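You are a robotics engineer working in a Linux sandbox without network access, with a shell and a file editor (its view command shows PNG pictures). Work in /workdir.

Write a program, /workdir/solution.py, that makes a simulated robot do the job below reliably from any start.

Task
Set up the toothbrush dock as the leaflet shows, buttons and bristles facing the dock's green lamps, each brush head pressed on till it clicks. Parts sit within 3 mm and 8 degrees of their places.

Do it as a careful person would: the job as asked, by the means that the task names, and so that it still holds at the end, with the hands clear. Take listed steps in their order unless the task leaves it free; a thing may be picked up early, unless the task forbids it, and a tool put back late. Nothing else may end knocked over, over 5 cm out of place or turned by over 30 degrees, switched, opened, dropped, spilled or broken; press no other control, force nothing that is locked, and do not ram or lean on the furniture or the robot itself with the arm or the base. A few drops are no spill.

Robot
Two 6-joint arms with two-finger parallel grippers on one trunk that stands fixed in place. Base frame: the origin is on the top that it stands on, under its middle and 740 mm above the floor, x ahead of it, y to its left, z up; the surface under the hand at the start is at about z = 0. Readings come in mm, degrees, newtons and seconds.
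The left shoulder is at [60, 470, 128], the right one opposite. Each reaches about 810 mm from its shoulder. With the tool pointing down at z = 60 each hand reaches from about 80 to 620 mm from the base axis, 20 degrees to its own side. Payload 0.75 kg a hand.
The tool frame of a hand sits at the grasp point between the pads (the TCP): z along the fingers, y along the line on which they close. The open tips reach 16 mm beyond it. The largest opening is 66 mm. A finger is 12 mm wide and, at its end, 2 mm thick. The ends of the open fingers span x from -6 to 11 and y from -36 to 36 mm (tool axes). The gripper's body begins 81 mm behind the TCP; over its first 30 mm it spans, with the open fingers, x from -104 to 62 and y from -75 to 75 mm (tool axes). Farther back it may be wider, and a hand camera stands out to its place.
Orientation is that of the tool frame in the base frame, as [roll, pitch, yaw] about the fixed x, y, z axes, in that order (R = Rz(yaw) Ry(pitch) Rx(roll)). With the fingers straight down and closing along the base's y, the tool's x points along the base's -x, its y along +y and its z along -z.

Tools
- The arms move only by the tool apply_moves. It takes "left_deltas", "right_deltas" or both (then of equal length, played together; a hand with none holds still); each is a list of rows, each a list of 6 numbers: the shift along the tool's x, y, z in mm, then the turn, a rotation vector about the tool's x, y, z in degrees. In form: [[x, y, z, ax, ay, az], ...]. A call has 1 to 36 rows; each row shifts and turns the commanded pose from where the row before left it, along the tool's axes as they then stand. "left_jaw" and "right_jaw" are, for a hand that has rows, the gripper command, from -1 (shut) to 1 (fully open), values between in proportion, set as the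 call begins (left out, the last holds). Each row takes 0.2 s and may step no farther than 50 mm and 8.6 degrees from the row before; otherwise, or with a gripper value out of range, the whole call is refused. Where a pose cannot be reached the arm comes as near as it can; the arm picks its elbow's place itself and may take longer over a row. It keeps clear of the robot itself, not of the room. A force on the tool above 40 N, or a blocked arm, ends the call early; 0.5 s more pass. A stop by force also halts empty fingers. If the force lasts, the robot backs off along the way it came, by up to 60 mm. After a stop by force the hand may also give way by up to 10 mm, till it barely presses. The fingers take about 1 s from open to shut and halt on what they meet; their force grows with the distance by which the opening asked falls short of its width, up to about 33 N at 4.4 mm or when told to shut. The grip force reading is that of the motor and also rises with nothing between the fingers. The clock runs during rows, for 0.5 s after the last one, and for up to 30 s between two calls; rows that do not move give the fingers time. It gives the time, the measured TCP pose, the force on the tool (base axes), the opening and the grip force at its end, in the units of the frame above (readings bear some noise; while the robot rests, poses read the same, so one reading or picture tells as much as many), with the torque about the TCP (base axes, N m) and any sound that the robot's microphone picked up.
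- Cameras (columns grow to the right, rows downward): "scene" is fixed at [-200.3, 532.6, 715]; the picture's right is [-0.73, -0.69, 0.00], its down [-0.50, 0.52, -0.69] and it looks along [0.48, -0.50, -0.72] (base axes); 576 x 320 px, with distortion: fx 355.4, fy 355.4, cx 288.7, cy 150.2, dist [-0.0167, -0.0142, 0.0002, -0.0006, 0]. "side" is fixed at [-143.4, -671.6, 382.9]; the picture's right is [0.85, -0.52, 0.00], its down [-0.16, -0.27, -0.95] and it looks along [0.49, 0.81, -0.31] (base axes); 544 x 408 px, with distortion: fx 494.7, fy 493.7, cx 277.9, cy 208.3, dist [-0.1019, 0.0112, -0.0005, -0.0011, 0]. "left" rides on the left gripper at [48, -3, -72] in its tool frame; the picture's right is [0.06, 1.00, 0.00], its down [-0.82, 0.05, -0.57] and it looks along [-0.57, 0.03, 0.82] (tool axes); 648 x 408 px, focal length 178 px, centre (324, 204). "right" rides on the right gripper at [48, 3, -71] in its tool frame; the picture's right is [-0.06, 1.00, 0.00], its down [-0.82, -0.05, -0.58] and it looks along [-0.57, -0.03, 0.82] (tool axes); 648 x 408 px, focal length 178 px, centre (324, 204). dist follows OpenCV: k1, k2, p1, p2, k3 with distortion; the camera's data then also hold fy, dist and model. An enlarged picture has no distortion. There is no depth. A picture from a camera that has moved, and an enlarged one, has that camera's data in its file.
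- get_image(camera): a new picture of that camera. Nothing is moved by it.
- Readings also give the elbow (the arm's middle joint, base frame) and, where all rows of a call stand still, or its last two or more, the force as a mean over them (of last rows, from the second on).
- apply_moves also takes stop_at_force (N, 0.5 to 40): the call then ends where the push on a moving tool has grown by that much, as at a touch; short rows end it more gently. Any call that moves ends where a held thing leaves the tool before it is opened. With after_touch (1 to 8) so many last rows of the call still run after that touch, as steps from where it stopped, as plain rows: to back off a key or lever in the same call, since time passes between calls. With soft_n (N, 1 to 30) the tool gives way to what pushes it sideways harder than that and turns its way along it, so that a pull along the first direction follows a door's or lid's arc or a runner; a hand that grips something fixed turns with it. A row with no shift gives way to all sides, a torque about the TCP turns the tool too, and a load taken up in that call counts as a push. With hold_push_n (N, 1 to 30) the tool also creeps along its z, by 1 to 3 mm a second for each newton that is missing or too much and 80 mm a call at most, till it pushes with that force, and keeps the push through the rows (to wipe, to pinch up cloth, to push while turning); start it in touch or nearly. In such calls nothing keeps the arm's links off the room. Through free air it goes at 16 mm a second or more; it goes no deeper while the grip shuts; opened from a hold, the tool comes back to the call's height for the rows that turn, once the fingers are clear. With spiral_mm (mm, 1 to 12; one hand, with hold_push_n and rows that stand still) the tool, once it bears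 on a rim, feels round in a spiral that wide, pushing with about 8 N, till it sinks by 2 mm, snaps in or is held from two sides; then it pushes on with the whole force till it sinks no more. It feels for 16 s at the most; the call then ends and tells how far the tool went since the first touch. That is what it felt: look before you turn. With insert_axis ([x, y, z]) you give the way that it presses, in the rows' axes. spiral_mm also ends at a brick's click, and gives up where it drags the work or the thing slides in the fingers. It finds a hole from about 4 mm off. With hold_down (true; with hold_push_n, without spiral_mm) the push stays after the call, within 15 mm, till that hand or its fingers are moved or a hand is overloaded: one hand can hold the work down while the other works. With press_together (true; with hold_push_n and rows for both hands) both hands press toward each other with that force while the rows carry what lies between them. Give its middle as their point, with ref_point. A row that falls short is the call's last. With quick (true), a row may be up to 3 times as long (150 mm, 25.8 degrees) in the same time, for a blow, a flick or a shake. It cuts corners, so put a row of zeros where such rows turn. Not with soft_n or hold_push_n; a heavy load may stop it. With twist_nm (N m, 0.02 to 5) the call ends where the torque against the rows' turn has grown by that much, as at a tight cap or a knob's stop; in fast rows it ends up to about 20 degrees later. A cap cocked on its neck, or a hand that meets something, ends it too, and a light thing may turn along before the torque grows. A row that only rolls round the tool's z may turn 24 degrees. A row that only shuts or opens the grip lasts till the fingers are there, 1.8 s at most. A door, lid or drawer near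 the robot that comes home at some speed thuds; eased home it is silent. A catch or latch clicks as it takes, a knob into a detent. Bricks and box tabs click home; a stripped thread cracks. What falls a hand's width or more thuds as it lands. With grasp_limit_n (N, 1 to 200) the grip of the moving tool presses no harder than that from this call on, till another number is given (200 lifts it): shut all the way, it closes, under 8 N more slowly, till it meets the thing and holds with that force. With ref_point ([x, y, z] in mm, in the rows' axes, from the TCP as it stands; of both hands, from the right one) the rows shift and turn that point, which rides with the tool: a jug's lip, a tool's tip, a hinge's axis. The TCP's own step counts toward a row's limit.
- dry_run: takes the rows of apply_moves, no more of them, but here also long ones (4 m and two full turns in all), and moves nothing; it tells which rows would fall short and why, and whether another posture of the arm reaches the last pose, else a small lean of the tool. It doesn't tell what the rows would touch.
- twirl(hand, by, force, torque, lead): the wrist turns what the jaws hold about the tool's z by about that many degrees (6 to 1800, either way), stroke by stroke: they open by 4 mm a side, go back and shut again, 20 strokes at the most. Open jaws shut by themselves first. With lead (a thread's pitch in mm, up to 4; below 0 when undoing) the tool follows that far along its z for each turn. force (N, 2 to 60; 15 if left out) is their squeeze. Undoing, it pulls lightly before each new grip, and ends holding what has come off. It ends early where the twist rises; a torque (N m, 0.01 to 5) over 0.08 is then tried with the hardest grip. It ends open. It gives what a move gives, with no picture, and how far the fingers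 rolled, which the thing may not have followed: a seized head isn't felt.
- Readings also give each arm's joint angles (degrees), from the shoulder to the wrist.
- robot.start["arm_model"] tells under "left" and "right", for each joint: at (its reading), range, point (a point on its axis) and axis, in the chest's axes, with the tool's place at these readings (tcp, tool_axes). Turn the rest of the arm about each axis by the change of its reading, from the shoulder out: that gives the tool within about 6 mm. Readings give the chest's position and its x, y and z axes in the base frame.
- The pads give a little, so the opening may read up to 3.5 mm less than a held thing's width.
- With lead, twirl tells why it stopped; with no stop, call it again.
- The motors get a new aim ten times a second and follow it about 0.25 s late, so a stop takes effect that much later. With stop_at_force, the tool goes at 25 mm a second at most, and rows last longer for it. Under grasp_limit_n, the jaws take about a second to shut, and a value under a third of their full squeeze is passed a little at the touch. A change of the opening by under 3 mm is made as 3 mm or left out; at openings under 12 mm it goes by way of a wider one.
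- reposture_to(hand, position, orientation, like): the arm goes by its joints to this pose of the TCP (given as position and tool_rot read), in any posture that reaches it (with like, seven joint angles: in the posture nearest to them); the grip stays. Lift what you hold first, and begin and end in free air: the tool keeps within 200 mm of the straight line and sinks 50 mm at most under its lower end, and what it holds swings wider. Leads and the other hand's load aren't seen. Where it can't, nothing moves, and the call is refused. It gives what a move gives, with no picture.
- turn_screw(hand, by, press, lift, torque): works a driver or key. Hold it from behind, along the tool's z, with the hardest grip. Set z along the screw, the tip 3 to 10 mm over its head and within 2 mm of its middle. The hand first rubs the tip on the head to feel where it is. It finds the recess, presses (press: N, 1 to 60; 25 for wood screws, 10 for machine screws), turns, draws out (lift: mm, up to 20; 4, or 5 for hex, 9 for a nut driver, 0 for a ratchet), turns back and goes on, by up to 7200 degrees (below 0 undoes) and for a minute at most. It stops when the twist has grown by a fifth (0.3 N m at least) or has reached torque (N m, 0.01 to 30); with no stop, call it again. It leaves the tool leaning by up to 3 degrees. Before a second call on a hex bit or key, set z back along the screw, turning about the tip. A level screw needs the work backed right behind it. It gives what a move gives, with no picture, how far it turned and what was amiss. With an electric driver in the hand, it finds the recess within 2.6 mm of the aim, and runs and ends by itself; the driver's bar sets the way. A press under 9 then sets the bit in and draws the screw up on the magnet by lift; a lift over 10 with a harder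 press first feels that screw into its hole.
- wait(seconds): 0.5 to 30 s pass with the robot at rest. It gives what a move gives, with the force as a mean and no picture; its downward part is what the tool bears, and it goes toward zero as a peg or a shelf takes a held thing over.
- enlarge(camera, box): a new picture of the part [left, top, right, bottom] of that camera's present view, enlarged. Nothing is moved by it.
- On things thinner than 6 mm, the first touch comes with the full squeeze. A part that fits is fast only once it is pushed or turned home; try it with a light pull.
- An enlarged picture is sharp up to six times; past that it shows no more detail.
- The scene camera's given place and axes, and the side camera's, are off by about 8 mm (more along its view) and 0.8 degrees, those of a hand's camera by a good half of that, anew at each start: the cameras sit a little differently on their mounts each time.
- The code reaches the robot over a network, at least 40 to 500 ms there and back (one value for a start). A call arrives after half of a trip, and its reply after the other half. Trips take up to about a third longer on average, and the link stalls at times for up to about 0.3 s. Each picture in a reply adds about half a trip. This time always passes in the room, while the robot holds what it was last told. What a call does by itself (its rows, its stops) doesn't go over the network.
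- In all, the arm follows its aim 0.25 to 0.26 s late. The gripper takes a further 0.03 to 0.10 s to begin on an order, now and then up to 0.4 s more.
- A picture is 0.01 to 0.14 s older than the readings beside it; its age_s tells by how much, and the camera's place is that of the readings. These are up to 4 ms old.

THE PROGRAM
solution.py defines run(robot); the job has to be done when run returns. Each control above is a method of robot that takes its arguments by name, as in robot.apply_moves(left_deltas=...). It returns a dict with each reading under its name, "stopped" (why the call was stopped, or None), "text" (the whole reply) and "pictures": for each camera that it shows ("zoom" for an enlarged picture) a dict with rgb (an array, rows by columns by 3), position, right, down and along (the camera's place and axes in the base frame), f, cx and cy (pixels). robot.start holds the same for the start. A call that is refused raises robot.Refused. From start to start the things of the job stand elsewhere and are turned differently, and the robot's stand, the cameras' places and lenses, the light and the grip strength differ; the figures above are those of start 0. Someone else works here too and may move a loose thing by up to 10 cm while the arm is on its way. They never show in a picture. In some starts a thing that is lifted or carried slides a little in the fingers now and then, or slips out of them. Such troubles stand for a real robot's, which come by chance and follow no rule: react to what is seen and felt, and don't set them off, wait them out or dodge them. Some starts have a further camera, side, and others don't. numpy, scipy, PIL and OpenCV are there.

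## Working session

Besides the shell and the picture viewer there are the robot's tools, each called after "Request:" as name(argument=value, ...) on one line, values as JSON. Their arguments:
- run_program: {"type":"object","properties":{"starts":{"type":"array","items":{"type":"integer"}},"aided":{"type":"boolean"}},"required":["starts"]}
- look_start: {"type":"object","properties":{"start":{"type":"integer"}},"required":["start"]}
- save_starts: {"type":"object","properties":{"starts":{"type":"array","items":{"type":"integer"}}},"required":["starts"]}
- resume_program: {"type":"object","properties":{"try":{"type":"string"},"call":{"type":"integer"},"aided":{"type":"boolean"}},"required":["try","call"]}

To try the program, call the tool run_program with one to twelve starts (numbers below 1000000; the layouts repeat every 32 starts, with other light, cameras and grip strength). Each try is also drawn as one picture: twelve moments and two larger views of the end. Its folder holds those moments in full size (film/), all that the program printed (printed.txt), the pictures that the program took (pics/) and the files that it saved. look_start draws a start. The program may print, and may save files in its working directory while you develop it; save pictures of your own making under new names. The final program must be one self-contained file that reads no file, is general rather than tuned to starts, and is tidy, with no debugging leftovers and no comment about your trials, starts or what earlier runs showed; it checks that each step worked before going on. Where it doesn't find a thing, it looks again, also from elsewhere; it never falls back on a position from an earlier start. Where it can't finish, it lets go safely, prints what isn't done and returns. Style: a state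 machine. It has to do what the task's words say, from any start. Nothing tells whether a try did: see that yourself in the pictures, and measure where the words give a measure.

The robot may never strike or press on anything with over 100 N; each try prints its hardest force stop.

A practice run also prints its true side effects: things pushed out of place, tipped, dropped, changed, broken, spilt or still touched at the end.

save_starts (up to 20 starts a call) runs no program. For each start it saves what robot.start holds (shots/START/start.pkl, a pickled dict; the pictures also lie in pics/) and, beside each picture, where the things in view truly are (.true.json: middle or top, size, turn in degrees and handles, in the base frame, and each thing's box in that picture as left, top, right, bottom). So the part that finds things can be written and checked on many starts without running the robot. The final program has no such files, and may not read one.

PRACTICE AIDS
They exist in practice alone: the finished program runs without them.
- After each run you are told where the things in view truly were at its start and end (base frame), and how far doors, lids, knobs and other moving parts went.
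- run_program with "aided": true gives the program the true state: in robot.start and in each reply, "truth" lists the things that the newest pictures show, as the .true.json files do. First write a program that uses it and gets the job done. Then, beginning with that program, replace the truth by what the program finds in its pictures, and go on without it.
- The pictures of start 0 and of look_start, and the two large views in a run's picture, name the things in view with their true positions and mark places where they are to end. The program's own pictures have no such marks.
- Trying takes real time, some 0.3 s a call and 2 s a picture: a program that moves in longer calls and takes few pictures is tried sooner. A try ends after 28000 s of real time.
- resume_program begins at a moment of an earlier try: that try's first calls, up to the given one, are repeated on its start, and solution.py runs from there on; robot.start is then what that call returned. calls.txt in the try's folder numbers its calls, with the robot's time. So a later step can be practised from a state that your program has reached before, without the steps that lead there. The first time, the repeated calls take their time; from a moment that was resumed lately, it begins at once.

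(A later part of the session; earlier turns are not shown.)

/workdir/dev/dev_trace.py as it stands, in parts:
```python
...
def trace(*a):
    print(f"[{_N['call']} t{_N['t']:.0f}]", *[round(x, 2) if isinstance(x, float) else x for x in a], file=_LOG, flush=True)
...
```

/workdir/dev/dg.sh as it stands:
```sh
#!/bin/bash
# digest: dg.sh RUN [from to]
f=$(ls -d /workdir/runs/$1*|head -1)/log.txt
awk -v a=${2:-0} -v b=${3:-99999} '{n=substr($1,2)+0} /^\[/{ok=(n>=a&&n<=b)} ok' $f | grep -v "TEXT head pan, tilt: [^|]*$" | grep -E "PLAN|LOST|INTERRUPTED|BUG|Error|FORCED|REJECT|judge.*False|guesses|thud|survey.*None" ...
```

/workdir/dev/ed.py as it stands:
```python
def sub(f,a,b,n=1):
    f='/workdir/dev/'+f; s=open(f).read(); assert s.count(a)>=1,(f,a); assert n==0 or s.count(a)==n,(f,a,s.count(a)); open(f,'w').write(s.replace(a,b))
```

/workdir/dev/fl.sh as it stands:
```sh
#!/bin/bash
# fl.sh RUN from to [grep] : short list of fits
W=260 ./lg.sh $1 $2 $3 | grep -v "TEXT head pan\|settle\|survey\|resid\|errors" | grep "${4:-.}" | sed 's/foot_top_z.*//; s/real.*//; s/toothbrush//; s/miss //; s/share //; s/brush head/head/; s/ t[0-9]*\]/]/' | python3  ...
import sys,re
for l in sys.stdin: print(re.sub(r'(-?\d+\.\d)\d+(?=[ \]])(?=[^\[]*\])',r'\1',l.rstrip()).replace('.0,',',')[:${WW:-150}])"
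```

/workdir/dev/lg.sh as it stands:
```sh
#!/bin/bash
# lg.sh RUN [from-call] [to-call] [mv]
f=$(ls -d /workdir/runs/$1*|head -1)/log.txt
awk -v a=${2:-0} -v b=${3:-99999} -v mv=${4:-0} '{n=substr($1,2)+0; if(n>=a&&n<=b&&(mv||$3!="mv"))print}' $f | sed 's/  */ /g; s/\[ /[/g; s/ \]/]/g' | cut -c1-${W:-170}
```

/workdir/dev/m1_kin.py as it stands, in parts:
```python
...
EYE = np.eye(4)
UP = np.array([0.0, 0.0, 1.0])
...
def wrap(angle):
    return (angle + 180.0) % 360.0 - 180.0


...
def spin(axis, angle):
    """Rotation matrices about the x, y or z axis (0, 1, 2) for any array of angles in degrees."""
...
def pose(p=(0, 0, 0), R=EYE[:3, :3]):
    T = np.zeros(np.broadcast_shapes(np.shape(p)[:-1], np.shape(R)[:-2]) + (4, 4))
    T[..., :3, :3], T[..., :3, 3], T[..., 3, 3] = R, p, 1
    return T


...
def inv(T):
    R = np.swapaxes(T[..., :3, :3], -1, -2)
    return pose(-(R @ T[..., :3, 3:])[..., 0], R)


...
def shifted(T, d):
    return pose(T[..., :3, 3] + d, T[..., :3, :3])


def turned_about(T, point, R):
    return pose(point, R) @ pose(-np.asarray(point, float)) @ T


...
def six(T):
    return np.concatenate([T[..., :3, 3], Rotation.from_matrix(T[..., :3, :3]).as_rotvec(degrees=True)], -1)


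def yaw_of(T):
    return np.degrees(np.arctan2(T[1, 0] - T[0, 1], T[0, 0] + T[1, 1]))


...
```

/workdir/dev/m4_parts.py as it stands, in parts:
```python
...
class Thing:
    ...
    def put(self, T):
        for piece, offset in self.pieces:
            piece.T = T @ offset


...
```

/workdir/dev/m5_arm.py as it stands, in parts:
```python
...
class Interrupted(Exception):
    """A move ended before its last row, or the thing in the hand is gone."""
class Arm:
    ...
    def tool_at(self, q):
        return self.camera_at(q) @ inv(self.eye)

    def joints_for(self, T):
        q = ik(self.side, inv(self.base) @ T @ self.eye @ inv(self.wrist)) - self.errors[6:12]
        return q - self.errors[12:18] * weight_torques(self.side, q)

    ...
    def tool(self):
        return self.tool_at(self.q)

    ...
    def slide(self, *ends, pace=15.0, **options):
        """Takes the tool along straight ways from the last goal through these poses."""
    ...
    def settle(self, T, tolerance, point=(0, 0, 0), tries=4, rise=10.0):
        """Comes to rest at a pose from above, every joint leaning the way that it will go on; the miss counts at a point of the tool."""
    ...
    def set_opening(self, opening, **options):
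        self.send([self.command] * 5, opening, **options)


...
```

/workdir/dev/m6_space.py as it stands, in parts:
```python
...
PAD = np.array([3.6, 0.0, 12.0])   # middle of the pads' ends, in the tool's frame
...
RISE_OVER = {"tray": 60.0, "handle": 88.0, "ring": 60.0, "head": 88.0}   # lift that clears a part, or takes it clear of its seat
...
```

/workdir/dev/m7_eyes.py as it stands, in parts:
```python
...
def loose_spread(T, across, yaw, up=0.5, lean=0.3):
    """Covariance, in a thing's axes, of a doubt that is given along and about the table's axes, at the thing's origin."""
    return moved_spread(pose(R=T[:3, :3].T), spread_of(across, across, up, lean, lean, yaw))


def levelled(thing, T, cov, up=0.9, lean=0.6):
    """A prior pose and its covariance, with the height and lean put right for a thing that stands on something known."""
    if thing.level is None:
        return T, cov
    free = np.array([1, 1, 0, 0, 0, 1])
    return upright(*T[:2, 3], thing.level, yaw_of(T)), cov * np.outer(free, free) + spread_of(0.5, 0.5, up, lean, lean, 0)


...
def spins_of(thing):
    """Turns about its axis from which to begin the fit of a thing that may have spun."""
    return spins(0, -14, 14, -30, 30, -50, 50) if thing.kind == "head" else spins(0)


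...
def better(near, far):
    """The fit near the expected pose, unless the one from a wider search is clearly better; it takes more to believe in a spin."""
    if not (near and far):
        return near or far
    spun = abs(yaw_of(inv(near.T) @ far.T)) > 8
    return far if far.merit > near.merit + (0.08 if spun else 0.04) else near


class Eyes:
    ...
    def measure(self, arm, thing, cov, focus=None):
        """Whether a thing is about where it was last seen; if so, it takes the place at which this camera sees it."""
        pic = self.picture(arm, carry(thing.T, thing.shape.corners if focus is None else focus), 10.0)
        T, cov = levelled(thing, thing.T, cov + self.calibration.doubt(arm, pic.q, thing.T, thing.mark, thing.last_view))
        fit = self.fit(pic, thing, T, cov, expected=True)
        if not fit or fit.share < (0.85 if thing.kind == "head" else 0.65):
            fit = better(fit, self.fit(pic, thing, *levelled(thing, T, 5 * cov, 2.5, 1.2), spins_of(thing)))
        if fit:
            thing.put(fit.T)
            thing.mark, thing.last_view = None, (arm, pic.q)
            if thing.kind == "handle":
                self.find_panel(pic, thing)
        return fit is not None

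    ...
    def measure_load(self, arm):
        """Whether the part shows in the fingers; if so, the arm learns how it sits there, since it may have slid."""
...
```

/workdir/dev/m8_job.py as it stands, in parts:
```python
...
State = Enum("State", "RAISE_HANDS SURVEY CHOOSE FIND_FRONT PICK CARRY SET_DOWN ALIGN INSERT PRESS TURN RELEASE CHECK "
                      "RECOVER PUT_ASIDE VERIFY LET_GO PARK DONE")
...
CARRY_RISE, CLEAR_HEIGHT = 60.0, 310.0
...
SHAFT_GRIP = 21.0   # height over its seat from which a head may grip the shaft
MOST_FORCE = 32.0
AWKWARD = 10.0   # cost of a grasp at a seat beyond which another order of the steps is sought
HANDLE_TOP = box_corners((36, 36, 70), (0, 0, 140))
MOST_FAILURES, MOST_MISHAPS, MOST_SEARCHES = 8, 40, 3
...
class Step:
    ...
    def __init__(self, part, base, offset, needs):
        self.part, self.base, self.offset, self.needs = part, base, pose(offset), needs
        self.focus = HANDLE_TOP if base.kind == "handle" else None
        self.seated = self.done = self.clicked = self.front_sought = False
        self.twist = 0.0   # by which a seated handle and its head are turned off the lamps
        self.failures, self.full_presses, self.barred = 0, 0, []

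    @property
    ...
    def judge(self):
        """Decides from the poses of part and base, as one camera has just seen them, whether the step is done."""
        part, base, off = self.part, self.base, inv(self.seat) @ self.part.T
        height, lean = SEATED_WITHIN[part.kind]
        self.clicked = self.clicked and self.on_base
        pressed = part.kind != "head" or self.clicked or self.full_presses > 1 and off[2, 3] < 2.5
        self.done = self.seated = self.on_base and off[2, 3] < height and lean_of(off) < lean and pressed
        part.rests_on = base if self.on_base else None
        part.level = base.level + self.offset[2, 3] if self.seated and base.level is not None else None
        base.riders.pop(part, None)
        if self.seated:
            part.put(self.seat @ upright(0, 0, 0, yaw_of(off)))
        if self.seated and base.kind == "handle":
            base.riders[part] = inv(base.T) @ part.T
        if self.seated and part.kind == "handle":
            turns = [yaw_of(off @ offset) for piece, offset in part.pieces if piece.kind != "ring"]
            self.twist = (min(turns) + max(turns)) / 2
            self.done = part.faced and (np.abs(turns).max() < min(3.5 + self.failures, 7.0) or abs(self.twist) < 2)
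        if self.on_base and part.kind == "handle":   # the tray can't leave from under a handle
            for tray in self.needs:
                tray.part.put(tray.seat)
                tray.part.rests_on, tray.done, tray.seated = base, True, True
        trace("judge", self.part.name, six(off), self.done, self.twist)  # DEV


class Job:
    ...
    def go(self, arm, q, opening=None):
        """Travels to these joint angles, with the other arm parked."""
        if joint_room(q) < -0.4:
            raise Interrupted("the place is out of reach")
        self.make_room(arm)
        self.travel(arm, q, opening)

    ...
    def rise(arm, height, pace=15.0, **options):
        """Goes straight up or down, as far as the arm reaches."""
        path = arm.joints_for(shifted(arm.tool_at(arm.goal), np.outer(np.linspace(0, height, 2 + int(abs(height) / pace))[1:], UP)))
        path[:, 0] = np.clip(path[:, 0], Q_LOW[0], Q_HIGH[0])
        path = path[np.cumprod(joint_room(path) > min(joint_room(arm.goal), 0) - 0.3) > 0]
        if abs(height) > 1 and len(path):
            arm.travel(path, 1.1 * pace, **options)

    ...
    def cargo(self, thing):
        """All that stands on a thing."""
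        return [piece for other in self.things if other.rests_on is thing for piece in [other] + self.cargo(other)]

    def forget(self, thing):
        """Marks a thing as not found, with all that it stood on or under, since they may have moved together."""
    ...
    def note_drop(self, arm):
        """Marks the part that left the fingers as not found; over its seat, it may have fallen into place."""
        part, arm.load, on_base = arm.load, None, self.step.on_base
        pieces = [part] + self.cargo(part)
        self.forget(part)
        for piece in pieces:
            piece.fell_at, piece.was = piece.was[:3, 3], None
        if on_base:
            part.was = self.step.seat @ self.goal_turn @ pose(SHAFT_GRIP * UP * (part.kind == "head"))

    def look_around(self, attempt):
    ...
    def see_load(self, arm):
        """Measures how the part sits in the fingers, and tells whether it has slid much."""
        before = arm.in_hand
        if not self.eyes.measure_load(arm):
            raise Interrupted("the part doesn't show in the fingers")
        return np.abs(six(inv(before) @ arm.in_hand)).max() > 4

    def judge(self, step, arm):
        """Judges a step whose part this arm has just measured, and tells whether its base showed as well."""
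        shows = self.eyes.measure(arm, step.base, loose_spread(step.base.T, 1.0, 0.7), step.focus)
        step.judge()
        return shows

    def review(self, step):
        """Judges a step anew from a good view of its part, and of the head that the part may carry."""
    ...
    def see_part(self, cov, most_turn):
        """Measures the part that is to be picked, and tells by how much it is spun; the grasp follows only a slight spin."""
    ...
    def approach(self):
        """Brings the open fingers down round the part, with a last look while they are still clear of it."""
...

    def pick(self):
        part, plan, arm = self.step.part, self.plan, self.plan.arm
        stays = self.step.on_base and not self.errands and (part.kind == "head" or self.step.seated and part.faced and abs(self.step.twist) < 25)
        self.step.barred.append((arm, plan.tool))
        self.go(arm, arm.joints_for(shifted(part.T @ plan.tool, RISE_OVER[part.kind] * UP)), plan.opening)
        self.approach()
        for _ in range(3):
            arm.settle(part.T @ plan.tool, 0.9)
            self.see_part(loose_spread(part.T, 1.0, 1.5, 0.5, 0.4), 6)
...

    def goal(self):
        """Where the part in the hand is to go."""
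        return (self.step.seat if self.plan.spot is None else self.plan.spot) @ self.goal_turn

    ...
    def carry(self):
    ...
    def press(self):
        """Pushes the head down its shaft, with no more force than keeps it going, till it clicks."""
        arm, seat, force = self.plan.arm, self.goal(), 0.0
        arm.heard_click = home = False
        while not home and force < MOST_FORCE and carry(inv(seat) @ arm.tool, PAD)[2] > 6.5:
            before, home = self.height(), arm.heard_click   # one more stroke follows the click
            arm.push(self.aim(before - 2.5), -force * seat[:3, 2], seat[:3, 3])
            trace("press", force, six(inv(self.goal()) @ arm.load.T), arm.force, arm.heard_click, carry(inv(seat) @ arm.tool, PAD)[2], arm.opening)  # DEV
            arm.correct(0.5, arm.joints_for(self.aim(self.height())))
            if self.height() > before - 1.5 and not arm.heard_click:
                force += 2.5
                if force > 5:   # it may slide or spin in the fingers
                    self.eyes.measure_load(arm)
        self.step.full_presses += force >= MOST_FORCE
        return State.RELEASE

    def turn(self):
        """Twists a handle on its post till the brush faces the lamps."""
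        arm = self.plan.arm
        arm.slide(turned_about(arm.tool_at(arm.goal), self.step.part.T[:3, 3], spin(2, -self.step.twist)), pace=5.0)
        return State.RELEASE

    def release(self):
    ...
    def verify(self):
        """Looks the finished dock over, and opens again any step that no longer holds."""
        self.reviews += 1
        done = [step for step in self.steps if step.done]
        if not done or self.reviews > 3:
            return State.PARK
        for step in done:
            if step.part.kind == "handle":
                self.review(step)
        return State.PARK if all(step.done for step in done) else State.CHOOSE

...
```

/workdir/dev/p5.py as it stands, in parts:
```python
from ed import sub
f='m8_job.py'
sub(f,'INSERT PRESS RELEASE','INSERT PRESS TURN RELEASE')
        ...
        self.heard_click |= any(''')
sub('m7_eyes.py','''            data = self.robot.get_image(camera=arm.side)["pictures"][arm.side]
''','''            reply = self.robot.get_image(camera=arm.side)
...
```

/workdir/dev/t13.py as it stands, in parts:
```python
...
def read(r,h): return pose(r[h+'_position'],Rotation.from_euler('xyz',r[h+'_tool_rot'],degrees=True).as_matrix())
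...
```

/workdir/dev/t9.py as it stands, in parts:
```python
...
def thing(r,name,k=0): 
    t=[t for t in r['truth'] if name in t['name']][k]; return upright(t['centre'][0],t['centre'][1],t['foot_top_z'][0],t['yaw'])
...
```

```bash
cd /workdir/dev; W=140 ./dg.sh 053_start208 | sed -n 1,200p | awk '{printf "%s\n",$0}' | grep -v "^.*PLAN.*\(tray\|handle\|ring\)" | head -70
```

```text
49 t97 guesses leaflet 0.98,688,-148,0,0,0,-90,0.62,688,-220,0,0,0,-90,0.52,688,-52,0,-0,-0,-94.
51 t104 guesses peg board 2.03,504,-234,0,0,0,108,1.11,497,-199,0,0,0,102,0.9,518,-276,0,0,0,108.
53 t108 guesses handle block 0.86,364,172,0,0,0,60,0.41,343,137,0,0,0,60.
56 t119 guesses drip tray 1.7,196,-150,0,0,0,162,0.79,238,-164,0,0,0,162,0.7,154,-136,0,0,0,162.
66 t140 guesses green ring 2.31,342,-47,0,0,0,0.
69 t148 guesses yellow ring 2.82,312,-311,0,0,0,0.
71 t151 guesses orange ring 0.97,213,-401,0,0,0,0.
191 t357 INTERRUPTED stopped in row 8 right hand: the held thing left the tool; the commanded pose is now the measured one
207 t384 guesses pink handle 1.53,249,128,14,-21,-116,116,1.43,191,9,14,-88,24,-24,0.61,218,90,14,-11,-122,122,0.49,234,42,14,-90,8,-8.
448 t807 mv l 25 338. 22. 176. err 17.38 -5.82 -1.83 6.34 -13.01 -91.98 cmd 17.48 -5.97 -1.66 6.47 -13.31 -92.1 q -54. 39. 42. -11. 101. 108
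448 t807 TEXT heard: thud | stopped in row 8 left hand: the held thing left the tool; the commanded pose is now the measured one
448 t807 INTERRUPTED stopped in row 8 left hand: the held thing left the tool; the commanded pose is now the measured one
463 t831 guesses orange ring 2.26,299,-1,0,0,0,0,1.64,299,-7,12,-90,-0,-0.
498 t888 PLAN brush head 1 right cost 22.1 lean 0 q 35. 38. 69. -1. 75. -33. spot 205. -105. 0. 0. 0. 30.
523 t934 PLAN brush head 1 left cost 11.9 lean 35 q -66. 42. 71. -38. 54. -98. spot None
566 t1004 PLAN brush head 2 right cost 20.9 lean 47 q 43. 56. 48. -40. 105. -56. spot None
617 t1084 PLAN brush head 3 right cost 18.0 lean 0 q 22. 35. 75. -1. 72. -47. spot 380. -70. 0. 0. 0. 120.
642 t1130 PLAN brush head 3 left cost 7.9 lean 28 q -66. 48. 58. 24. 57. 126. spot None
689 t1212 judge black handle -0.52 0.32 -0.28 -0.23 0.2 -0.14 False 24.35
712 t1254 judge brush head 2 10.46 15.92 2.13 0.3 -0.13 12.46 False 0.0
726 t1284 PLAN brush head 2 left cost 25.7 lean 47 q -58. 33. 57. 39. 62. 122. spot None
729 t1290 LOST brush head 2
747 t1326 judge brush head 2 0.52 0.05 0.25 -0.18 0.54 -0.93 False 0.0
747 t1326 PLAN brush head 2 right cost 16.7 lean 41 q 43. 32. 58. 12. 53. 160. spot None
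787 t1383 judge brush head 2 -0.54 -1.75 -0.92 1.01 -0.05 27.24 False 0.0
787 t1383 PLAN brush head 2 right cost 17.1 lean 41 q 44. 32. 58. 11. 53. 163. spot None
795 t1398 INTERRUPTED stopped in row 12 right hand: the held thing left the tool; the commanded pose is now the measured one
811 t1424 guesses brush head 2 
811 t1424 guesses brush head 2 
825 t1454 guesses brush head 2 
825 t1454 guesses brush head 2 0.13,6,124,0,0,0,0.
844 t1505 guesses brush head 2 
844 t1505 guesses brush head 2 0.28,-36,-222,8,-0,-127,127,0.14,-6,-244,0,0,0,0,0.13,-23,-187,8,-11,-122,122,0.1,-30,-154,8,-90,-0,-0.
860 t1553 survey brush head 2 None
874 t1578 guesses brush head 2 
874 t1578 guesses brush head 2 
888 t1608 guesses brush head 2 
888 t1608 guesses brush head 2 0.1,6,124,0,0,0,0.
907 t1659 guesses brush head 2 
907 t1659 guesses brush head 2 0.29,-36,-222,8,-0,-127,127,0.12,-17,-189,8,-21,-116,116,0.1,-10,-244,0,0,0,0,0.09,11,-111,8,-21,116,-116.
925 t1710 survey brush head 2 None
939 t1731 guesses brush head 2 
939 t1731 guesses brush head 2 
953 t1761 guesses brush head 2 
953 t1761 guesses brush head 2 
967 t1792 guesses brush head 2 
967 t1792 guesses brush head 2 0.31,-36,-222,8,-0,-127,127,0.14,-23,-187,8,-11,-122,122,0.11,-6,-244,0,0,0,0,0.09,11,-111,8,-21,116,-116.
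983 t1839 survey brush head 2 None
1006 t1895 judge pink handle 3.04 -0.41 0.53 -0.17 0.29 42.99 False 42.99
1044 t1970 INTERRUPTED the part does not go on
1065 t2005 INTERRUPTED the part does not go on
1079 t2032 LOST pink handle
1099 t2073 guesses pink handle 1.85,373,-11,0,0,0,0,0.52,358,-25,14,-86,31,-31,0.48,375,20,14,-21,116,-116,0.44,439,87,14,-30,-110,110.
1110 t2107 survey brush head 2 None
```

```bash
cd /workdir/dev; WW=150 ./fl.sh 053_start208 586 618 | cut -c1-150; echo; grep 'press' ../runs/053_start208/log.txt | sed -n '/\[59[0-9] \|\[6[01][0-9] /p' | tr -s ' ' | cut -c1-120
```

```text
[587] fit 235 head 2 r 0.97 n 86 0.32 sur 0.2 f 352 moved [0.0 -0.0 0.0 -0.0 -0.0 -0.1] true [501, -4, 245.0] 89 tilt=0
[587] fit 236 head 2 r 0.96 n 86 0.33 sur 0.1 f 352 moved [0.0 -0.0 0.0 -0.0 -0.0 -0.2] true [501, -4, 245.0] 89 tilt=0
[587] align 0 [-0.3 0.7 -0.8 0.0 0.0 0.0]
[590] fit 237 head 2 r 0.97 n 86 0.33 sur 0.1 f 352 moved [0.0 -0.0 -0.0 -0.0 -0.0 -0.0] true [501, -4, 245.0] 89 tilt=1
[590] fit 238 head 2 r 0.96 n 86 0.37 sur 0.3 f 352 moved [-1. 0.4 -0. 0.3 0.8 0.0] true [501, -4, 245.0] 89 tilt=1
[590] align 1 [-0.9 0.6 -0.8 -0.0 0.2 -0.1]
[592] fit 239 head 2 r 0.96 n 85 0.31 sur 0.1 f 352 moved [-0.0 -0.0 -0. -0.0 0.0 -0.0] true [500, -4, 246.0] 89 tilt=0
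[592] fit 240 head 2 r 0.96 n 86 0.33 sur 0.0 f 352 moved [-0.0 0. -0.0 -0.0 0.0 -0.0] true [500, -4, 246.0] 89 tilt=0
[592] align 2 [-0.7 0.7 0.6 -0.1 0.0 -0.0]
[594] fit 241 head 2 r 0.97 n 86 0.35 sur 0.1 f 352 moved [-0.0 0.0 -0.0 0.0 0.0 -0.0] true [501, -4, 246.0] 89 tilt=0
[594] fit 242 head 2 r 0.96 n 86 0.42 sur 0.4 f 352 moved [-1.3 0.5 0.0 0.4 1.0 0.1] true [501, -4, 246.0] 89 tilt=0
[594] align 3 [-0.6 0.2 0.7 -0.0 0.1 -0.0]
[594] STATE INSERT head 2
[595] lower 22.2 23.56 [4.5 2.9 1.1]
[596] lower 19.2 20.13 [3.3 3.1 1.2]
[596] STATE PRESS head 2
[597] press 0.0 [-0.0 0.3 18.1 -0.1 0.1 0.1] [3.4 3.3 1.3] False 39.43 13.9
[598] press 0.0 [0.1 0.1 18.6 -0.2 -0.0 0.1] [3. 3.6 0.6] False 39.89 13.9
[599] press 2.5 [0.2 1.5 16.7 0.1 -0.2 0.1] [2.2 2.7 2.6] False 38.07 13.9
[600] press 2.5 [-0.5 0.5 16.6 0.2 -0.1 -0.1] [0.5 1.5 2.] False 37.93 13.9
[601] press 5.0 [-3.4 1.5 14.6 0.5 0.7 -0.2] [0.3 0.3 2.8] False 35.99 13.9
[602] press 5.0 [-1.9 1.9 13.6 0.2 0.5 0.2] [-0.7 0.6 2.6] False 34.98 13.9
[603] fit 243 head 2 r 0.98 n 88 0.36 sur 0.7 f 352 moved [-0.6 0.2 0.0 0.1 0.5 0.0] true [499, -6, 229.0] 89 tilt=1
[603] fit 244 head 2 r 0.98 n 88 0.35 sur 0.2 f 352 moved [-0.7 0.3 0.0 0.2 0.5 -0.] true [499, -6, 229.0] 89 tilt=1
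[604] press 7.5 [-1.2 2.0 9.6 0.4 0.3 0.2] [0.1 0.7 5.3] False 30.95 13.9
[605] press 7.5 [-0.6 1.1 9.1 0.2 0.1 0.1] [0.9 1.3 7.6] False 30.42 13.9
[606] fit 245 head 2 r 0.98 n 88 0.36 sur 0.2 f 351 moved [0.1 -0.0 0.0 -0.0 -0.1 -0.0] true [500, -5, 225.0] 89 tilt=0
[606] fit 246 head 2 r 0.98 n 88 0.33 sur 0.1 f 351 moved [0.1 -0.0 0.0 -0.0 -0.1 -0.1] true [500, -5, 225.0] 89 tilt=0
[607] press 10.0 [-1.7 0.4 8.0 0.0 0.2 -0.0] [0. -0.5 9.3] False 29.28 13.9
[608] fit 247 head 2 r 0.97 n 87 0.34 sur 0.1 f 351 moved [0.1 -0.0 -0.0 -0.0 -0.0 -0.0] true [501, -6, 224.0] 89 tilt=0
[608] fit 248 head 2 r 0.98 n 88 0.34 sur 0.1 f 351 moved [0.1 -0.0 -0.0 -0.0 -0.1 -0.1] true [501, -6, 224.0] 89 tilt=0
[609] press 12.5 [-1.0 0.2 7.6 0.0 -0.0 -0.3] [0.2 0.8 12.8] False 28.91 13.9
[610] fit 249 head 2 r 0.98 n 88 0.35 sur 0.0 f 351 moved [-0.0 -0.0 -0.0 -0.0 0. -0.0] true [501, -5, 223.0] 89 tilt=0
[610] fit 250 head 2 r 0.98 n 88 0.36 sur 0.0 f 351 moved [-0.0 -0.0 -0.0 -0.0 0. -0.0] true [501, -5, 223.0] 89 tilt=0
[611] TEXT heard: snap
[611] press 15.0 [-2.0 1.9 -0.4 0.8 0.8 0.0] [3.7 2. 14.7] True 20.89 13.9
[612] press 15.0 [-1.6 0.8 -0.5 0.1 0.2 -0.2] [2.1 2.3 17.4] True 20.72 13.9
[612] STATE RELEASE head 2
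[615] STATE CHECK head 2
[616] fit 251 head 2 r 0.95 n 93 0.26 sur 0.4 f 1071 moved [-0.1 -0.1 0.2 0.0 -0.3 -0.7] true [502, -4, 215.0] 88 tilt=0
[617] fit 252 pink handle r 0.84 n 103 0.38 sur 0.7 f 972 moved [0.0 0.4 0.1 -0.1 0.3 0.] true [500, -4, 116.0] 90 tilt=0
[617] panel pink handle True 0.0 -180.0 0.0 False
[617] judge head 2 [-0.3 -0.0 0.0 -0.1 -0.3 -1.0] True 0.0
[617] STATE CHOOSE head 2
[617] PLAN head 3 right cost 18.0 lean 0 q [22. 35. 75. -1. 72. -47.] spot [380. -70. 0. 0. 0. 120.]
[617] STATE PICK head 3

[597 t1059] press 0.0 [-0.05 0.36 18.14 -0.14 0.1 0.13] [3.4 3.3 1.3] False 39.43 13.9
[598 t1061] press 0.0 [ 0.11 0.1 18.6 -0.26 -0.06 0.13] [3. 3.6 0.6] False 39.89 13.9
[599 t1062] press 2.5 [ 0.25 1.57 16.78 0.15 -0.23 0.14] [2.2 2.7 2.6] False 38.07 13.9
[600 t1064] press 2.5 [-0.59 0.53 16.64 0.22 -0.15 -0.15] [0.5 1.5 2. ] False 37.93 13.9
[601 t1065] press 5.0 [-3.45 1.53 14.64 0.5 0.76 -0.21] [0.3 0.3 2.8] False 35.99 13.9
[602 t1067] press 5.0 [-1.94 1.91 13.65 0.25 0.56 0.2 ] [-0.7 0.6 2.6] False 34.98 13.9
[604 t1069] press 7.5 [-1.26 2.07 9.69 0.44 0.35 0.2 ] [0.1 0.7 5.3] False 30.95 13.9
[605 t1071] press 7.5 [-0.68 1.15 9.17 0.21 0.15 0.12] [0.9 1.3 7.6] False 30.42 13.9
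[607 t1073] press 10.0 [-1.74 0.4 8.05 0.01 0.24 -0.05] [ 0. -0.5 9.3] False 29.28 13.9
[609 t1075] press 12.5 [-1.06 0.27 7.67 0.09 -0.06 -0.31] [ 0.2 0.8 12.8] False 28.91 13.9
[611 t1077] press 15.0 [-2.07 1.98 -0.43 0.86 0.85 0.02] [ 3.7 2. 14.7] True 20.89 13.9
[612 t1079] press 15.0 [-1.67 0.8 -0.55 0.17 0.23 -0.22] [ 2.1 2.3 17.4] True 20.72 13.9
```

```bash
cd /workdir/dev; WW=150 ./fl.sh 053_start208 684 796 | grep -v "panel\|settle" | cut -c1-135 | sed 's/ miss / /; s/tilt=0//' | awk 'NR<=22 || (NR>22 && /STATE|judge|head|LOST|grip/)' | head -75
```

```text
[684] fit 278 head 3 l 1.00 n 53 0.37 sur 0.5 f 1071 moved [-0.2 -0.0 0.8 -0.0 -0.0 0.1] true [501, 116, 215.0] 90 
[685] fit 279 teal handle l 0.79 n 23 0.05 sur 0.2 f 979 moved [-0.1 0.2 0.0 -0.0 -0.0 -0.] true [499, 116, 116.0] 90 
[685] judge head 3 [-0.3 -0.3 1.0 0.0 -0.0 -0.3] True 0.0
[685] STATE CHOOSE head 3
[685] STATE VERIFY
[687] fit 280 black handle l 0.95 n 164 0.56 sur 1.5 f 657 moved [1.9 2.2 -0.9 -0.2 0.0 -0.8] true [499, 56, 116.0] 90 
[688] fit 281 head 1 l 0.70 n 57 0.52 sur 2.1 f 924 moved [0.7 -0.4 -1.8 -0.1 0.1 0.5] true [501, 56, 215.0] 91 
[688] fit 282 head 1 l 0.79 n 57 0.65 sur 1.1 f 924 moved [-1.2 -0.0 -1.7 -0.8 -0.5 48.9] true [501, 56, 215.0] 91 
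[688] judge head 1 [-1.2 -0.0 -0.7 -0.5 -0.6 48.9] True 0.0
[689] fit 283 dock l 1.00 n 162 0.18 sur 0.9 f 794 moved [0.2 0.9 -0.6 -0.0 -0.1 0.0] true [505, 56, 21.0] 90 
[689] judge black handle [-0.5 0.3 -0.2 -0.2 0.2 -0.1] False 24.35
[692] fit 284 black handle r 0.96 n 118 0.38 sur 0.8 f 615 moved [-1.6 -1.4 0. -0.2 0.0 0.] true [499, 56, 116.0] 90 
[693] fit 285 head 1 r 0.78 n 77 0.46 sur 1.1 f 922 moved [-0.8 1.9 -0.5 -0.1 0.0 -0.9] true [501, 56, 215.0] 91 
[693] fit 286 head 1 r 0.89 n 98 0.31 sur 0.4 f 922 moved [-0.5 1.1 -0.5 -0.2 0.0 -49.0] true [501, 56, 215.0] 91 
[693] judge head 1 [-1.1 0.3 -0.5 -0.0 -0.0 -0.0] True 0.0
[694] fit 287 dock r 1.00 n 120 0.13 sur 0.6 f 480 moved [-1.1 -1.3 0.0 0. -0.0 -0.0] true [505, 56, 21.0] 90 
[694] judge black handle [-0.5 0.0 -0.0 -0.2 0.0 -0.1] True -0.14
[697] fit 288 black handle l 0.88 n 163 0.52 sur 1.4 f 625 moved [1.2 1.4 -1.0 -0.2 -0.1 -0.3] true [499, 56, 116.0] 90 
[698] fit 289 head 1 l 0.77 n 81 0.49 sur 2.4 f 963 moved [-1.2 0.2 -2.1 -0.2 0.0 -0.4] true [501, 56, 215.0] 91 
[698] fit 290 head 1 l 0.77 n 79 0.46 sur 0.9 f 963 moved [-1.1 0.2 -2.1 -0.3 -0.0 -1.1] true [501, 56, 215.0] 91 
[698] judge head 1 [-1.2 0.2 -1.0 -0. 0.1 -0.4] True 0.0
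[699] fit 291 dock l 1.00 n 161 0.25 sur 1.5 f 798 moved [0.4 1.7 -1.2 0.1 -0.1 0.0] true [505, 56, 21.0] 90 
[699] judge black handle [0.8 -0.1 0.1 -0.4 -0.0 -0.4] True -0.73
[703] fit 293 head 1 r 0.87 n 46 0.45 sur 1.1 f 918 moved [-0.0 -0.4 -0.8 -0.2 -0.0 1.5] true [501, 56, 215.0] 91 
[703] judge head 1 [-0.0 -0.4 -0.5 -1. -0.0 1.0] True 0.0
[704] judge black handle [-0.3 2.6 -0.0 0.9 0.0 -0.4] True 0.06
[707] fit 296 head 2 r 0.59 n 65 0.58 sur 1.3 f 853 moved [0.7 0.2 -1.0 -0.2 0.0 1.] true [502, -4, 215.0] 88 
[707] fit 297 head 2 r 0.54 n 60 0.56 sur 1.3 f 853 moved [-1.3 -0.4 -1.3 -0.2 -0.0 6.3] true [502, -4, 215.0] 88 
[707] judge head 2 [0.7 0.2 -0.8 -0.0 0.0 -0.0] True 0.0
[708] judge pink handle [-0.6 -0.2 -0.0 -0.1 -0.0 -1.4] True -1.53
[712] fit 300 head 2 l 0.53 n 43 0.51 sur 2.2 f 1040 moved [-2.0 0.2 -1.6 -0.5 0.0 -0.8] true [502, -4, 215.0] 88 
[712] fit 301 head 2 l 0.89 n 34 0.58 sur 2.4 f 1040 moved [10.4 15.9 0.7 0.1 -0.0 12.5] true [502, -4, 215.0] 88 
[712] judge head 2 [10.4 15.9 2.1 0.3 -0.1 12.4] False 0.0
[713] judge pink handle [1.5 -0.4 -0.0 -0.3 0.2 -0.7] True -0.79
[717] judge pink handle [0.2 0.2 -0.2 -0.0 -0.2 -0.7] True -0.79
[721] judge pink handle [0.1 2.3 0.7 0.6 0.5 -0.8] True -0.82
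[725] fit 309 head 3 l 0.78 n 85 0.37 sur 2.2 f 773 moved [-1.1 0.5 -1.8 -0.0 -0.0 -0.8] true [501, 116, 215.0] 90 
[725] fit 310 head 3 l 0.77 n 86 0.36 sur 0.9 f 773 moved [-1.2 0.5 -1.8 -0.0 0.1 -1.5] true [501, 116, 215.0] 90 
[725] judge head 3 [-1.1 0.5 -0.6 0.2 0.1 -1.2] True 0.0
[726] judge teal handle [0.1 -0.0 -0.2 -0.4 -0.0 -0.2] True -0.81
[726] STATE CHOOSE
[726] PLAN head 2 left cost 25.7 lean 47 q [-58. 33. 57. 39. 62. 122.] spot None
[726] STATE PICK head 2
[728] fit 312 head 2 l 0.30 n 33 0.43 sur 3.0 f 1071 moved [-3.9 3.9 5. 1.2 0.6 -0.4] true [502, -4, 215.0] 88 
[728] fit 313 head 2 l 0.37 n 40 0.67 sur 2.7 f 1071 moved [-3.8 4.4 10.1 0.5 4.2 -49.4] true [502, -4, 215.0] 88 
[729] fit 314 head 2 l 0.32 n 35 0.46 sur 2.6 f 1071 moved [-4.0 3.8 4.1 1.4 0.5 -3.6] true [502, -4, 215.0] 88 
[729] fit 315 head 2 l 0.41 n 15 0.57 sur 2.0 f 1071 moved [-2.9 26.4 -1.2 -0.6 0.2 -15.0] true [502, -4, 215.0] 88 
[729] LOST head 2
[729] STATE RECOVER head 2
[730] STATE SURVEY head 2
[746] fit 316 head 2 l 0.93 n 93 0.26 sur 1.0 f 726 moved [-15.3 -14.5 -0.1 -0.4 0.3 -13.4] true [502, -4, 215.0] 88 
[747] judge head 2 [0.5 0.0 0.2 -0.1 0.5 -0.9] False 0.0
[747] STATE CHOOSE head 2
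[747] PLAN head 2 right cost 16.7 lean 41 q [43. 32. 58. 12. 53. 160.] spot None
[747] STATE PICK head 2
[750] fit 318 head 2 r 0.96 n 66 0.36 sur 0.5 f 1071 moved [-0.6 0.2 -0.1 0.0 -0.1 -1.1] true [502, -4, 215.0] 88 
[753] fit 319 head 2 r 0.86 n 94 0.29 sur 1.3 f 394 moved [0.0 0.0 -1.2 0.0 0.0 0.0] true [502, -4, 215.0] 88 
[755] grip 13.3 15.0
[755] STATE PRESS head 2
[760] fit 321 head 2 r 0.71 n 57 0.54 sur 1.3 f 387 moved [0.6 -0.2 0.8 0.5 -0.1 -0.7] true [501, -4, 215.0] 84 tilt=1
[760] fit 322 head 2 r 0.90 n 74 0.28 sur 1.9 f 387 moved [1.4 -0.5 0.7 0.3 -0.5 -5.4] true [501, -4, 215.0] 84 tilt=1
[762] fit 323 head 2 r 0.98 n 80 0.29 sur 0.3 f 380 moved [0.0 -0.0 0.0 -0.0 -0.0 -0.2] true [501, -4, 215.0] 90 tilt=1
[762] fit 324 head 2 r 0.97 n 78 0.28 sur 0.1 f 380 moved [0.2 -0.0 0. -0.0 -0.2 -0.3] true [501, -4, 215.0] 90 tilt=1
[764] fit 325 head 2 r 0.98 n 79 0.28 sur 0.2 f 380 moved [0.0 -0.0 0.0 -0.0 -0.0 -0.1] true [501, -4, 215.0] 90 tilt=1
[764] fit 326 head 2 r 0.97 n 78 0.29 sur 0.1 f 380 moved [0.2 -0.0 0.0 -0.0 -0.2 -0.1] true [501, -4, 215.0] 90 tilt=1
[766] fit 327 head 2 r 0.96 n 77 0.29 sur 0.1 f 380 moved [0.0 -0.0 0. -0.0 -0.0 -0.0] true [501, -4, 215.0] 90 tilt=1
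[766] fit 328 head 2 r 0.97 n 78 0.30 sur 0.0 f 380 moved [0.1 -0.0 -0.0 -0.0 -0.1 0.0] true [501, -4, 215.0] 90 tilt=1
[768] fit 329 head 2 r 0.97 n 78 0.28 sur 0.1 f 381 moved [0.0 0. 0.0 -0.0 -0.0 -0.0] true [501, -4, 215.0] 90 tilt=1
[768] fit 330 head 2 r 0.97 n 78 0.30 sur 0.0 f 381 moved [0.0 -0. 0.0 -0.0 -0.0 -0.0] true [501, -4, 215.0] 90 tilt=1
[770] fit 331 head 2 r 0.94 n 74 0.29 sur 0.2 f 382 moved [-0.0 -0.0 -0.0 -0.1 -0.2 0.0] true [501, -5, 215.0] 90 tilt=1
[770] fit 332 head 2 r 0.94 n 75 0.32 sur 0.1 f 382 moved [0.2 -0.0 -0.0 -0.1 -0.4 -0.0] true [501, -5, 215.0] 90 tilt=1
[772] fit 333 head 2 r 0.94 n 72 0.44 sur 0.5 f 385 moved [0.0 -0.0 0.1 -0.2 -0.5 -0.0] true [500, -6, 215.0] 90 
[772] fit 334 head 2 r 0.91 n 69 0.43 sur 0.1 f 385 moved [0.3 -0.1 0.0 -0.3 -0.7 0.] true [500, -6, 215.0] 90 
[774] fit 335 head 2 r 0.90 n 69 0.43 sur 0.6 f 391 moved [0.2 -0.0 0.1 -0.2 -0.6 -0.1] true [500, -6, 215.0] 89 
[774] fit 336 head 2 r 0.91 n 70 0.42 sur 0.2 f 391 moved [0.8 -0.1 0.1 -0.3 -1.1 -0.1] true [500, -6, 215.0] 89 
```

```bash
cd /workdir/dev; WW=150 ./fl.sh 053_start208 776 860 | grep -v "panel\|settle\|guesses" | cut -c1-130 | sed 's/tilt=0//' | awk '!/ fit / || NR%2' | head -44; grep -n "def rides" -B1 -A4 m4_parts.py
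```

```text
[776] fit 337 head 2 r 0.89 n 65 0.33 sur 0.9 f 398 moved [0.1 -0.0 0.3 -0.4 -0.9 -0.2] true [500, -7, 215.0] 89 
[777] press 27.5 [-4.4 1.5 -7.6 0.7 1.2 0.1] [-2.8 -2.7 23.2] False 11.15 13.9
[778] press 27.5 [-1.1 -0.1 -11.9 0.4 0.9 0.0] [0.4 0.2 31.1] False 6.8 13.0
[779] press 27.5 [1.1 -1.4 -11.9 -0.2 -0.1 -0.0] [0.5 0.1 35.5] False 6.82 13.0
[780] fit 340 head 2 r 0.77 n 53 0.40 sur 2.9 f 409 moved [0.2 -0.2 11.4 0.0 0.8 -28.8] true [503, -1, 215.0] 88 
[781] press 30.0 [-4.2 1.9 -0.5 1.0 -0.3 0.3] [-3.9 -2.6 27.8] False 6.68 13.0
[782] fit 341 head 2 r 0.68 n 59 0.56 sur 1.1 f 323 moved [0.2 -0.0 -0.6 -0.5 0.8 0.5] true [501, -7, 215.0] 117 tilt=1
[782] STATE RELEASE head 2
[784] STATE CHECK head 2
[785] fit 343 head 2 r 0.45 n 39 0.53 sur 2.4 f 340 moved [-0.9 -2.8 -1.5 1.0 -1.2 0.7] true [513, -6, 216.0] 117 tilt=4
[786] fit 345 head 2 r 0.99 n 91 0.35 sur 1.1 f 340 moved [-0.5 -0.0 -1.6 0.2 -0.5 -0.9] true [500, -3, 216.0] 117 
[787] judge head 2 [-0.5 -1.7 -0.9 1.0 -0.0 27.2] False 0.0
[787] STATE CHOOSE head 2
[787] PLAN head 2 right cost 17.1 lean 41 q [44. 32. 58. 11. 53. 163.] spot None
[787] STATE PICK head 2
[789] fit 347 head 2 r 0.92 n 67 0.31 sur 1.0 f 1071 moved [-0.1 0.3 1.2 -0.2 -0.2 0.4] true [502, -3, 215.0] 117 
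[792] grasp off [0.9 -0.6 -1.8 0.1 0.0 0.0]
[794] grip 13.6 15.0
[794] STATE PRESS head 2
[795] TEXT stopped in row 12 (right hand): the held thing left the tool; the commanded pose is now the measured one
[795] INTERRUPTED stopped in row 12 (right hand): the held thing left the tool; the commanded pose is now the measured one
[795] STATE RECOVER head 2
[797] STATE SURVEY head 2
[828] fit 350 head 2 l 0.03 n 3 0.19 sur 1.6 f 1071 moved [-8.4 2.4 1. 0.1 0.2 -67.4] true [501, 116, 215.0] 90 
[846] fit 352 head 2 r 0.25 n 27 0.62 sur 1.3 f 868 moved [-2.5 1.4 1.5 2.0 4.8 -0.8] true [501, -2, 216.0] 161 
[850] fit 354 head 2 r 0.21 n 25 0.68 sur 1.2 f 867 moved [-4.5 -5.0 1.7 0.0 0.0 -174.5] true [501, -2, 216.0] 161 
[854] fit 356 head 2 r 0.26 n 30 0.47 sur 1.2 f 833 moved [8.6 -4.2 0.3 -4.4 -0.2 119.5] true [501, -2, 216.0] 161 
[858] fit 358 head 2 r 0.27 n 31 0.51 sur 1.5 f 1071 moved [-1.7 -4.9 58.0 -10.6 -173.7 0.9] true [501, -2, 216.0] 161 
[860] STATE CHOOSE head 2
[860] STATE SURVEY
130-    @property
131:    def rides(self):
132-        return self.rests_on is not None and self in self.rests_on.riders
133-
134-    @property
135-    def pieces(self):
```

```bash
cd /workdir/dev; cat > /tmp/e.py <<'E'
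from ed import sub
sub('m7_eyes.py','''            fit = better(fit, self.fit(pic, thing, *levelled(thing, T, 5 * cov, 2.5, 1.2), spins_of(thing)))
''','''            far = self.fit(pic, thing, *levelled(thing, T, 5 * cov, 2.5, 1.2), spins_of(thing))
            if far and not (thing.rides and (far.share < 0.85 or np.linalg.norm((far.T - T)[:3, 3]) > 5)):   # a seated head is fast
                fit = better(fit, far)
''',1)
f='m8_job.py'
sub(f,'''        self.seated = self.done = self.clicked = self.front_sought = False
''','''        self.seated = self.done = self.clicked = self.pressed_firmly = self.front_sought = False
''',1)
sub(f,'''        self.failures, self.full_presses, self.barred = 0, 0, []
''','''        self.failures, self.barred = 0, []
''',1)
sub(f,'''        self.clicked = self.clicked and self.on_base
        pressed = part.kind != "head" or self.clicked or self.full_presses > 1 and off[2, 3] < 2.5
''','''        pressed = part.kind != "head" or self.clicked or self.pressed_firmly and off[2, 3] < HOME_WITHIN
''',1)
sub(f,'''MOST_FORCE = 32.0
''','''HOME_WITHIN = 2.5   # height under which a head is past its catch
FIRM_FORCE, MOST_FORCE = 21.0, 32.0
''',1)
sub(f,'''        part, arm.load, on_base = arm.load, None, self.step.on_base
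        pieces = [part] + self.cargo(part)
        self.forget(part)
        for piece in pieces:
            piece.fell_at, piece.was = piece.was[:3, 3], None
        if on_base:
            part.was = self.step.seat @ self.goal_turn @ pose(SHAFT_GRIP * UP * (part.kind == "head"))
''','''        part, arm.load, landing = arm.load, None, None
        if self.step.on_base:
            height = np.clip((part.T - self.step.seat)[2, 3], 0, SHAFT_GRIP * (part.kind == "head"))
            landing = self.step.seat @ self.goal_turn @ pose(height * UP)
        pieces = [part] + self.cargo(part)
        self.forget(part)
        for piece in pieces:
            piece.fell_at, piece.was = piece.was[:3, 3], None
        part.was = landing
''',1)
s=open(f).read(); a=s.index('    def pick(self):'); b=s.index('    def goal(self):')
new='''    def surround(self):
        """Sets the open fingers right on the part, as the camera now shows it."""
        part, plan, arm = self.step.part, self.plan, self.plan.arm
        for _ in range(3):
            arm.settle(part.T @ plan.tool, 0.9)
            self.see_part(loose_spread(part.T, 1.0, 1.5, 0.5, 0.4), 6)
            off = six(inv(part.T @ plan.tool) @ arm.tool)
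            trace("grasp off", off)  # DEV
            miss = np.abs(off[:3] / (1.5, 1.0, 2.0)).max()
            if miss < 1:
                break
        if miss > 2.2:
            raise Interrupted("the fingers do not get round the part")

    def grip(self):
        part, plan, arm = self.step.part, self.plan, self.plan.arm
        arm.set_opening(0.0)
        trace("grip", arm.opening, plan.width)  # DEV
        if not max(plan.width - 5, 0.3) < arm.opening < plan.width + 2.5:
            raise Interrupted("the fingers did not close on the part")
        if part.kind == "tray":   # the closing fingers turn it square with them
            skew = wrap(4 * np.degrees(np.arctan2(plan.tool[1, 1], plan.tool[0, 1]))) / 4
            part.put(turned_about(part.T, carry(arm.tool, PAD), spin(2, skew)))
        in_hand = inv(arm.tool) @ part.T
        in_hand[1, 3] -= carry(in_hand, carry(plan.tool, PAD))[1]
        arm.load, arm.in_hand, arm.held_width = part, in_hand, arm.opening
        part.rests_on = part.mark = part.level = None
        self.goal_turn, self.carries = EYE, 0

    def pick(self):
        step, part, plan, arm = self.step, self.step.part, self.plan, self.plan.arm
        step.barred.append((arm, plan.tool))
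        self.go(arm, arm.joints_for(shifted(part.T @ plan.tool, RISE_OVER[part.kind] * UP)), plan.opening)
        self.approach()
        self.surround()
        if step.on_base and not self.errands and (part.kind == "head" or step.seated and part.faced and abs(step.twist) < 25):
            return State.TURN
        self.grip()
        step.done = step.seated = step.clicked = step.pressed_firmly = False
        self.rise(arm, CARRY_RISE, 10.0)
        self.see_load(arm)
        step.barred.pop()
        part.holder = None
        if not part.faced and plan.spot is None and step.failures < MOST_FAILURES // 2:
            step.failures += 2
            return State.PUT_ASIDE
        return State.CARRY

'''
open(f,'w').write(s[:a]+new+s[b:])
sub(f,'''                if force > 5:   # it may slide or spin in the fingers
                    self.eyes.measure_load(arm)
        self.step.full_presses += force >= MOST_FORCE
''','''                if force > 5 and self.eyes.measure_load(arm):   # it may slide or spin in the fingers
                    home = force > FIRM_FORCE and self.height() < HOME_WITHIN
        self.step.pressed_firmly |= force > FIRM_FORCE
''',1)
sub(f,'''        """Twists a handle on its post till the brush faces the lamps."""
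        arm = self.plan.arm
        arm.slide(turned_about(arm.tool_at(arm.goal), self.step.part.T[:3, 3], spin(2, -self.step.twist)), pace=5.0)
        return State.RELEASE
''','''        """Twists a handle on its post, or a loose head on its shaft, till it faces the lamps."""
        step, part, arm = self.step, self.step.part, self.plan.arm
        self.plan.spot = None
        self.eyes.measure(arm, step.base, loose_spread(step.base.T, 1.0, 0.7), step.focus)
        if part.kind == "head":
            step.judge()
            if step.done:
                return State.RECOVER
        self.grip()
        twist = yaw_of(inv(step.seat) @ part.T) if part.kind == "head" else step.twist
        arm.slide(turned_about(arm.tool_at(arm.goal), part.T[:3, 3], spin(2, -twist)), pace=5.0)
        return State.PRESS if part.kind == "head" else State.RELEASE
''',1)
sub(f,'''        for step in done:
            if step.part.kind == "handle":
                self.review(step)
''','''        for step in (step for step in done if step.part.kind == "handle"):
            self.review(step)
            if not step.done:   # a second look before it is touched again
                self.review(step)
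''',1)
E
PYTHONPATH=. python3 /tmp/e.py; sed -i 's/    if not hasattr(job, .errands.): job.errands = \[\]/&\n    for s in job.steps:\n        if not hasattr(s, "pressed_firmly"): s.pressed_firmly = False/' dev_trace.py; ls ../runs/053_start208/st | grep '^\(68\|72\|74\)'; python3 build.py 053_start208@685
```

```text
680.pkl
683.pkl
685.pkl
726.pkl
729.pkl
747.pkl
2605 lines
```

Request:
resume_program(try="053_start208", call=685, aided=true)

```text
start 208: the program ran to its end; ended at 1283 s after 43 calls; force stops 0; side effects: none; picture: runs/054_start208/film.png
truly, at the start (base frame, mm): toothbrush dock middle [505.0, 56.0, 21.0], turned 90.0 degrees; drip tray middle [190.0, -148.0, 8.0], turned -19.0 degrees; pink toothbrush handle middle [329.0, 103.0, 93.0], turned -104.0 degrees; yellow name ring middle [304.0, -311.0, 5.0], turned 120.0 degrees; black toothbrush handle middle [391.0, 218.0, 93.0], turned -140.0 degrees; green name ring middle [337.0, -51.0, 5.0], turned 133.0 degrees; teal toothbrush handle middle [360.0, 160.0, 93.0], turned -110.0 degrees; orange name ring middle [206.0, -405.0, 5.0], turned 128.0 degrees; brush head middle [480.0, -181.0, 50.0], turned -70.0 degrees; brush head middle [499.0, -233.0, 50.0], turned -70.0 degrees; brush head middle [517.0, -285.0, 50.0], turned -70.0 degrees; handle block middle [360.0, 160.0, 12.0], turned -118.0 degrees
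truly, at the end (base frame, mm): toothbrush dock middle [505.0, 56.0, 21.0], turned 90.0 degrees; drip tray middle [499.0, 56.0, 32.0], turned -90.0 degrees; pink toothbrush handle middle [500.0, -4.0, 116.0], turned 90.0 degrees; yellow name ring middle [500.0, -4.0, 173.0], turned -11.0 degrees; black toothbrush handle middle [499.0, 56.0, 116.0], turned 90.0 degrees; green name ring middle [499.0, 56.0, 173.0], turned -155.0 degrees; teal toothbrush handle middle [499.0, 116.0, 116.0], turned 90.0 degrees; orange name ring middle [499.0, 117.0, 173.0], turned -33.0 degrees; brush head middle [501.0, 56.0, 215.0], turned 91.0 degrees; brush head middle [502.0, -4.0, 215.0], turned 88.0 degrees; brush head middle [501.0, 116.0, 215.0], turned 90.0 degrees; handle block middle [359.0, 161.0, 12.0], turned -118.0 degrees
The dock is set up.
```

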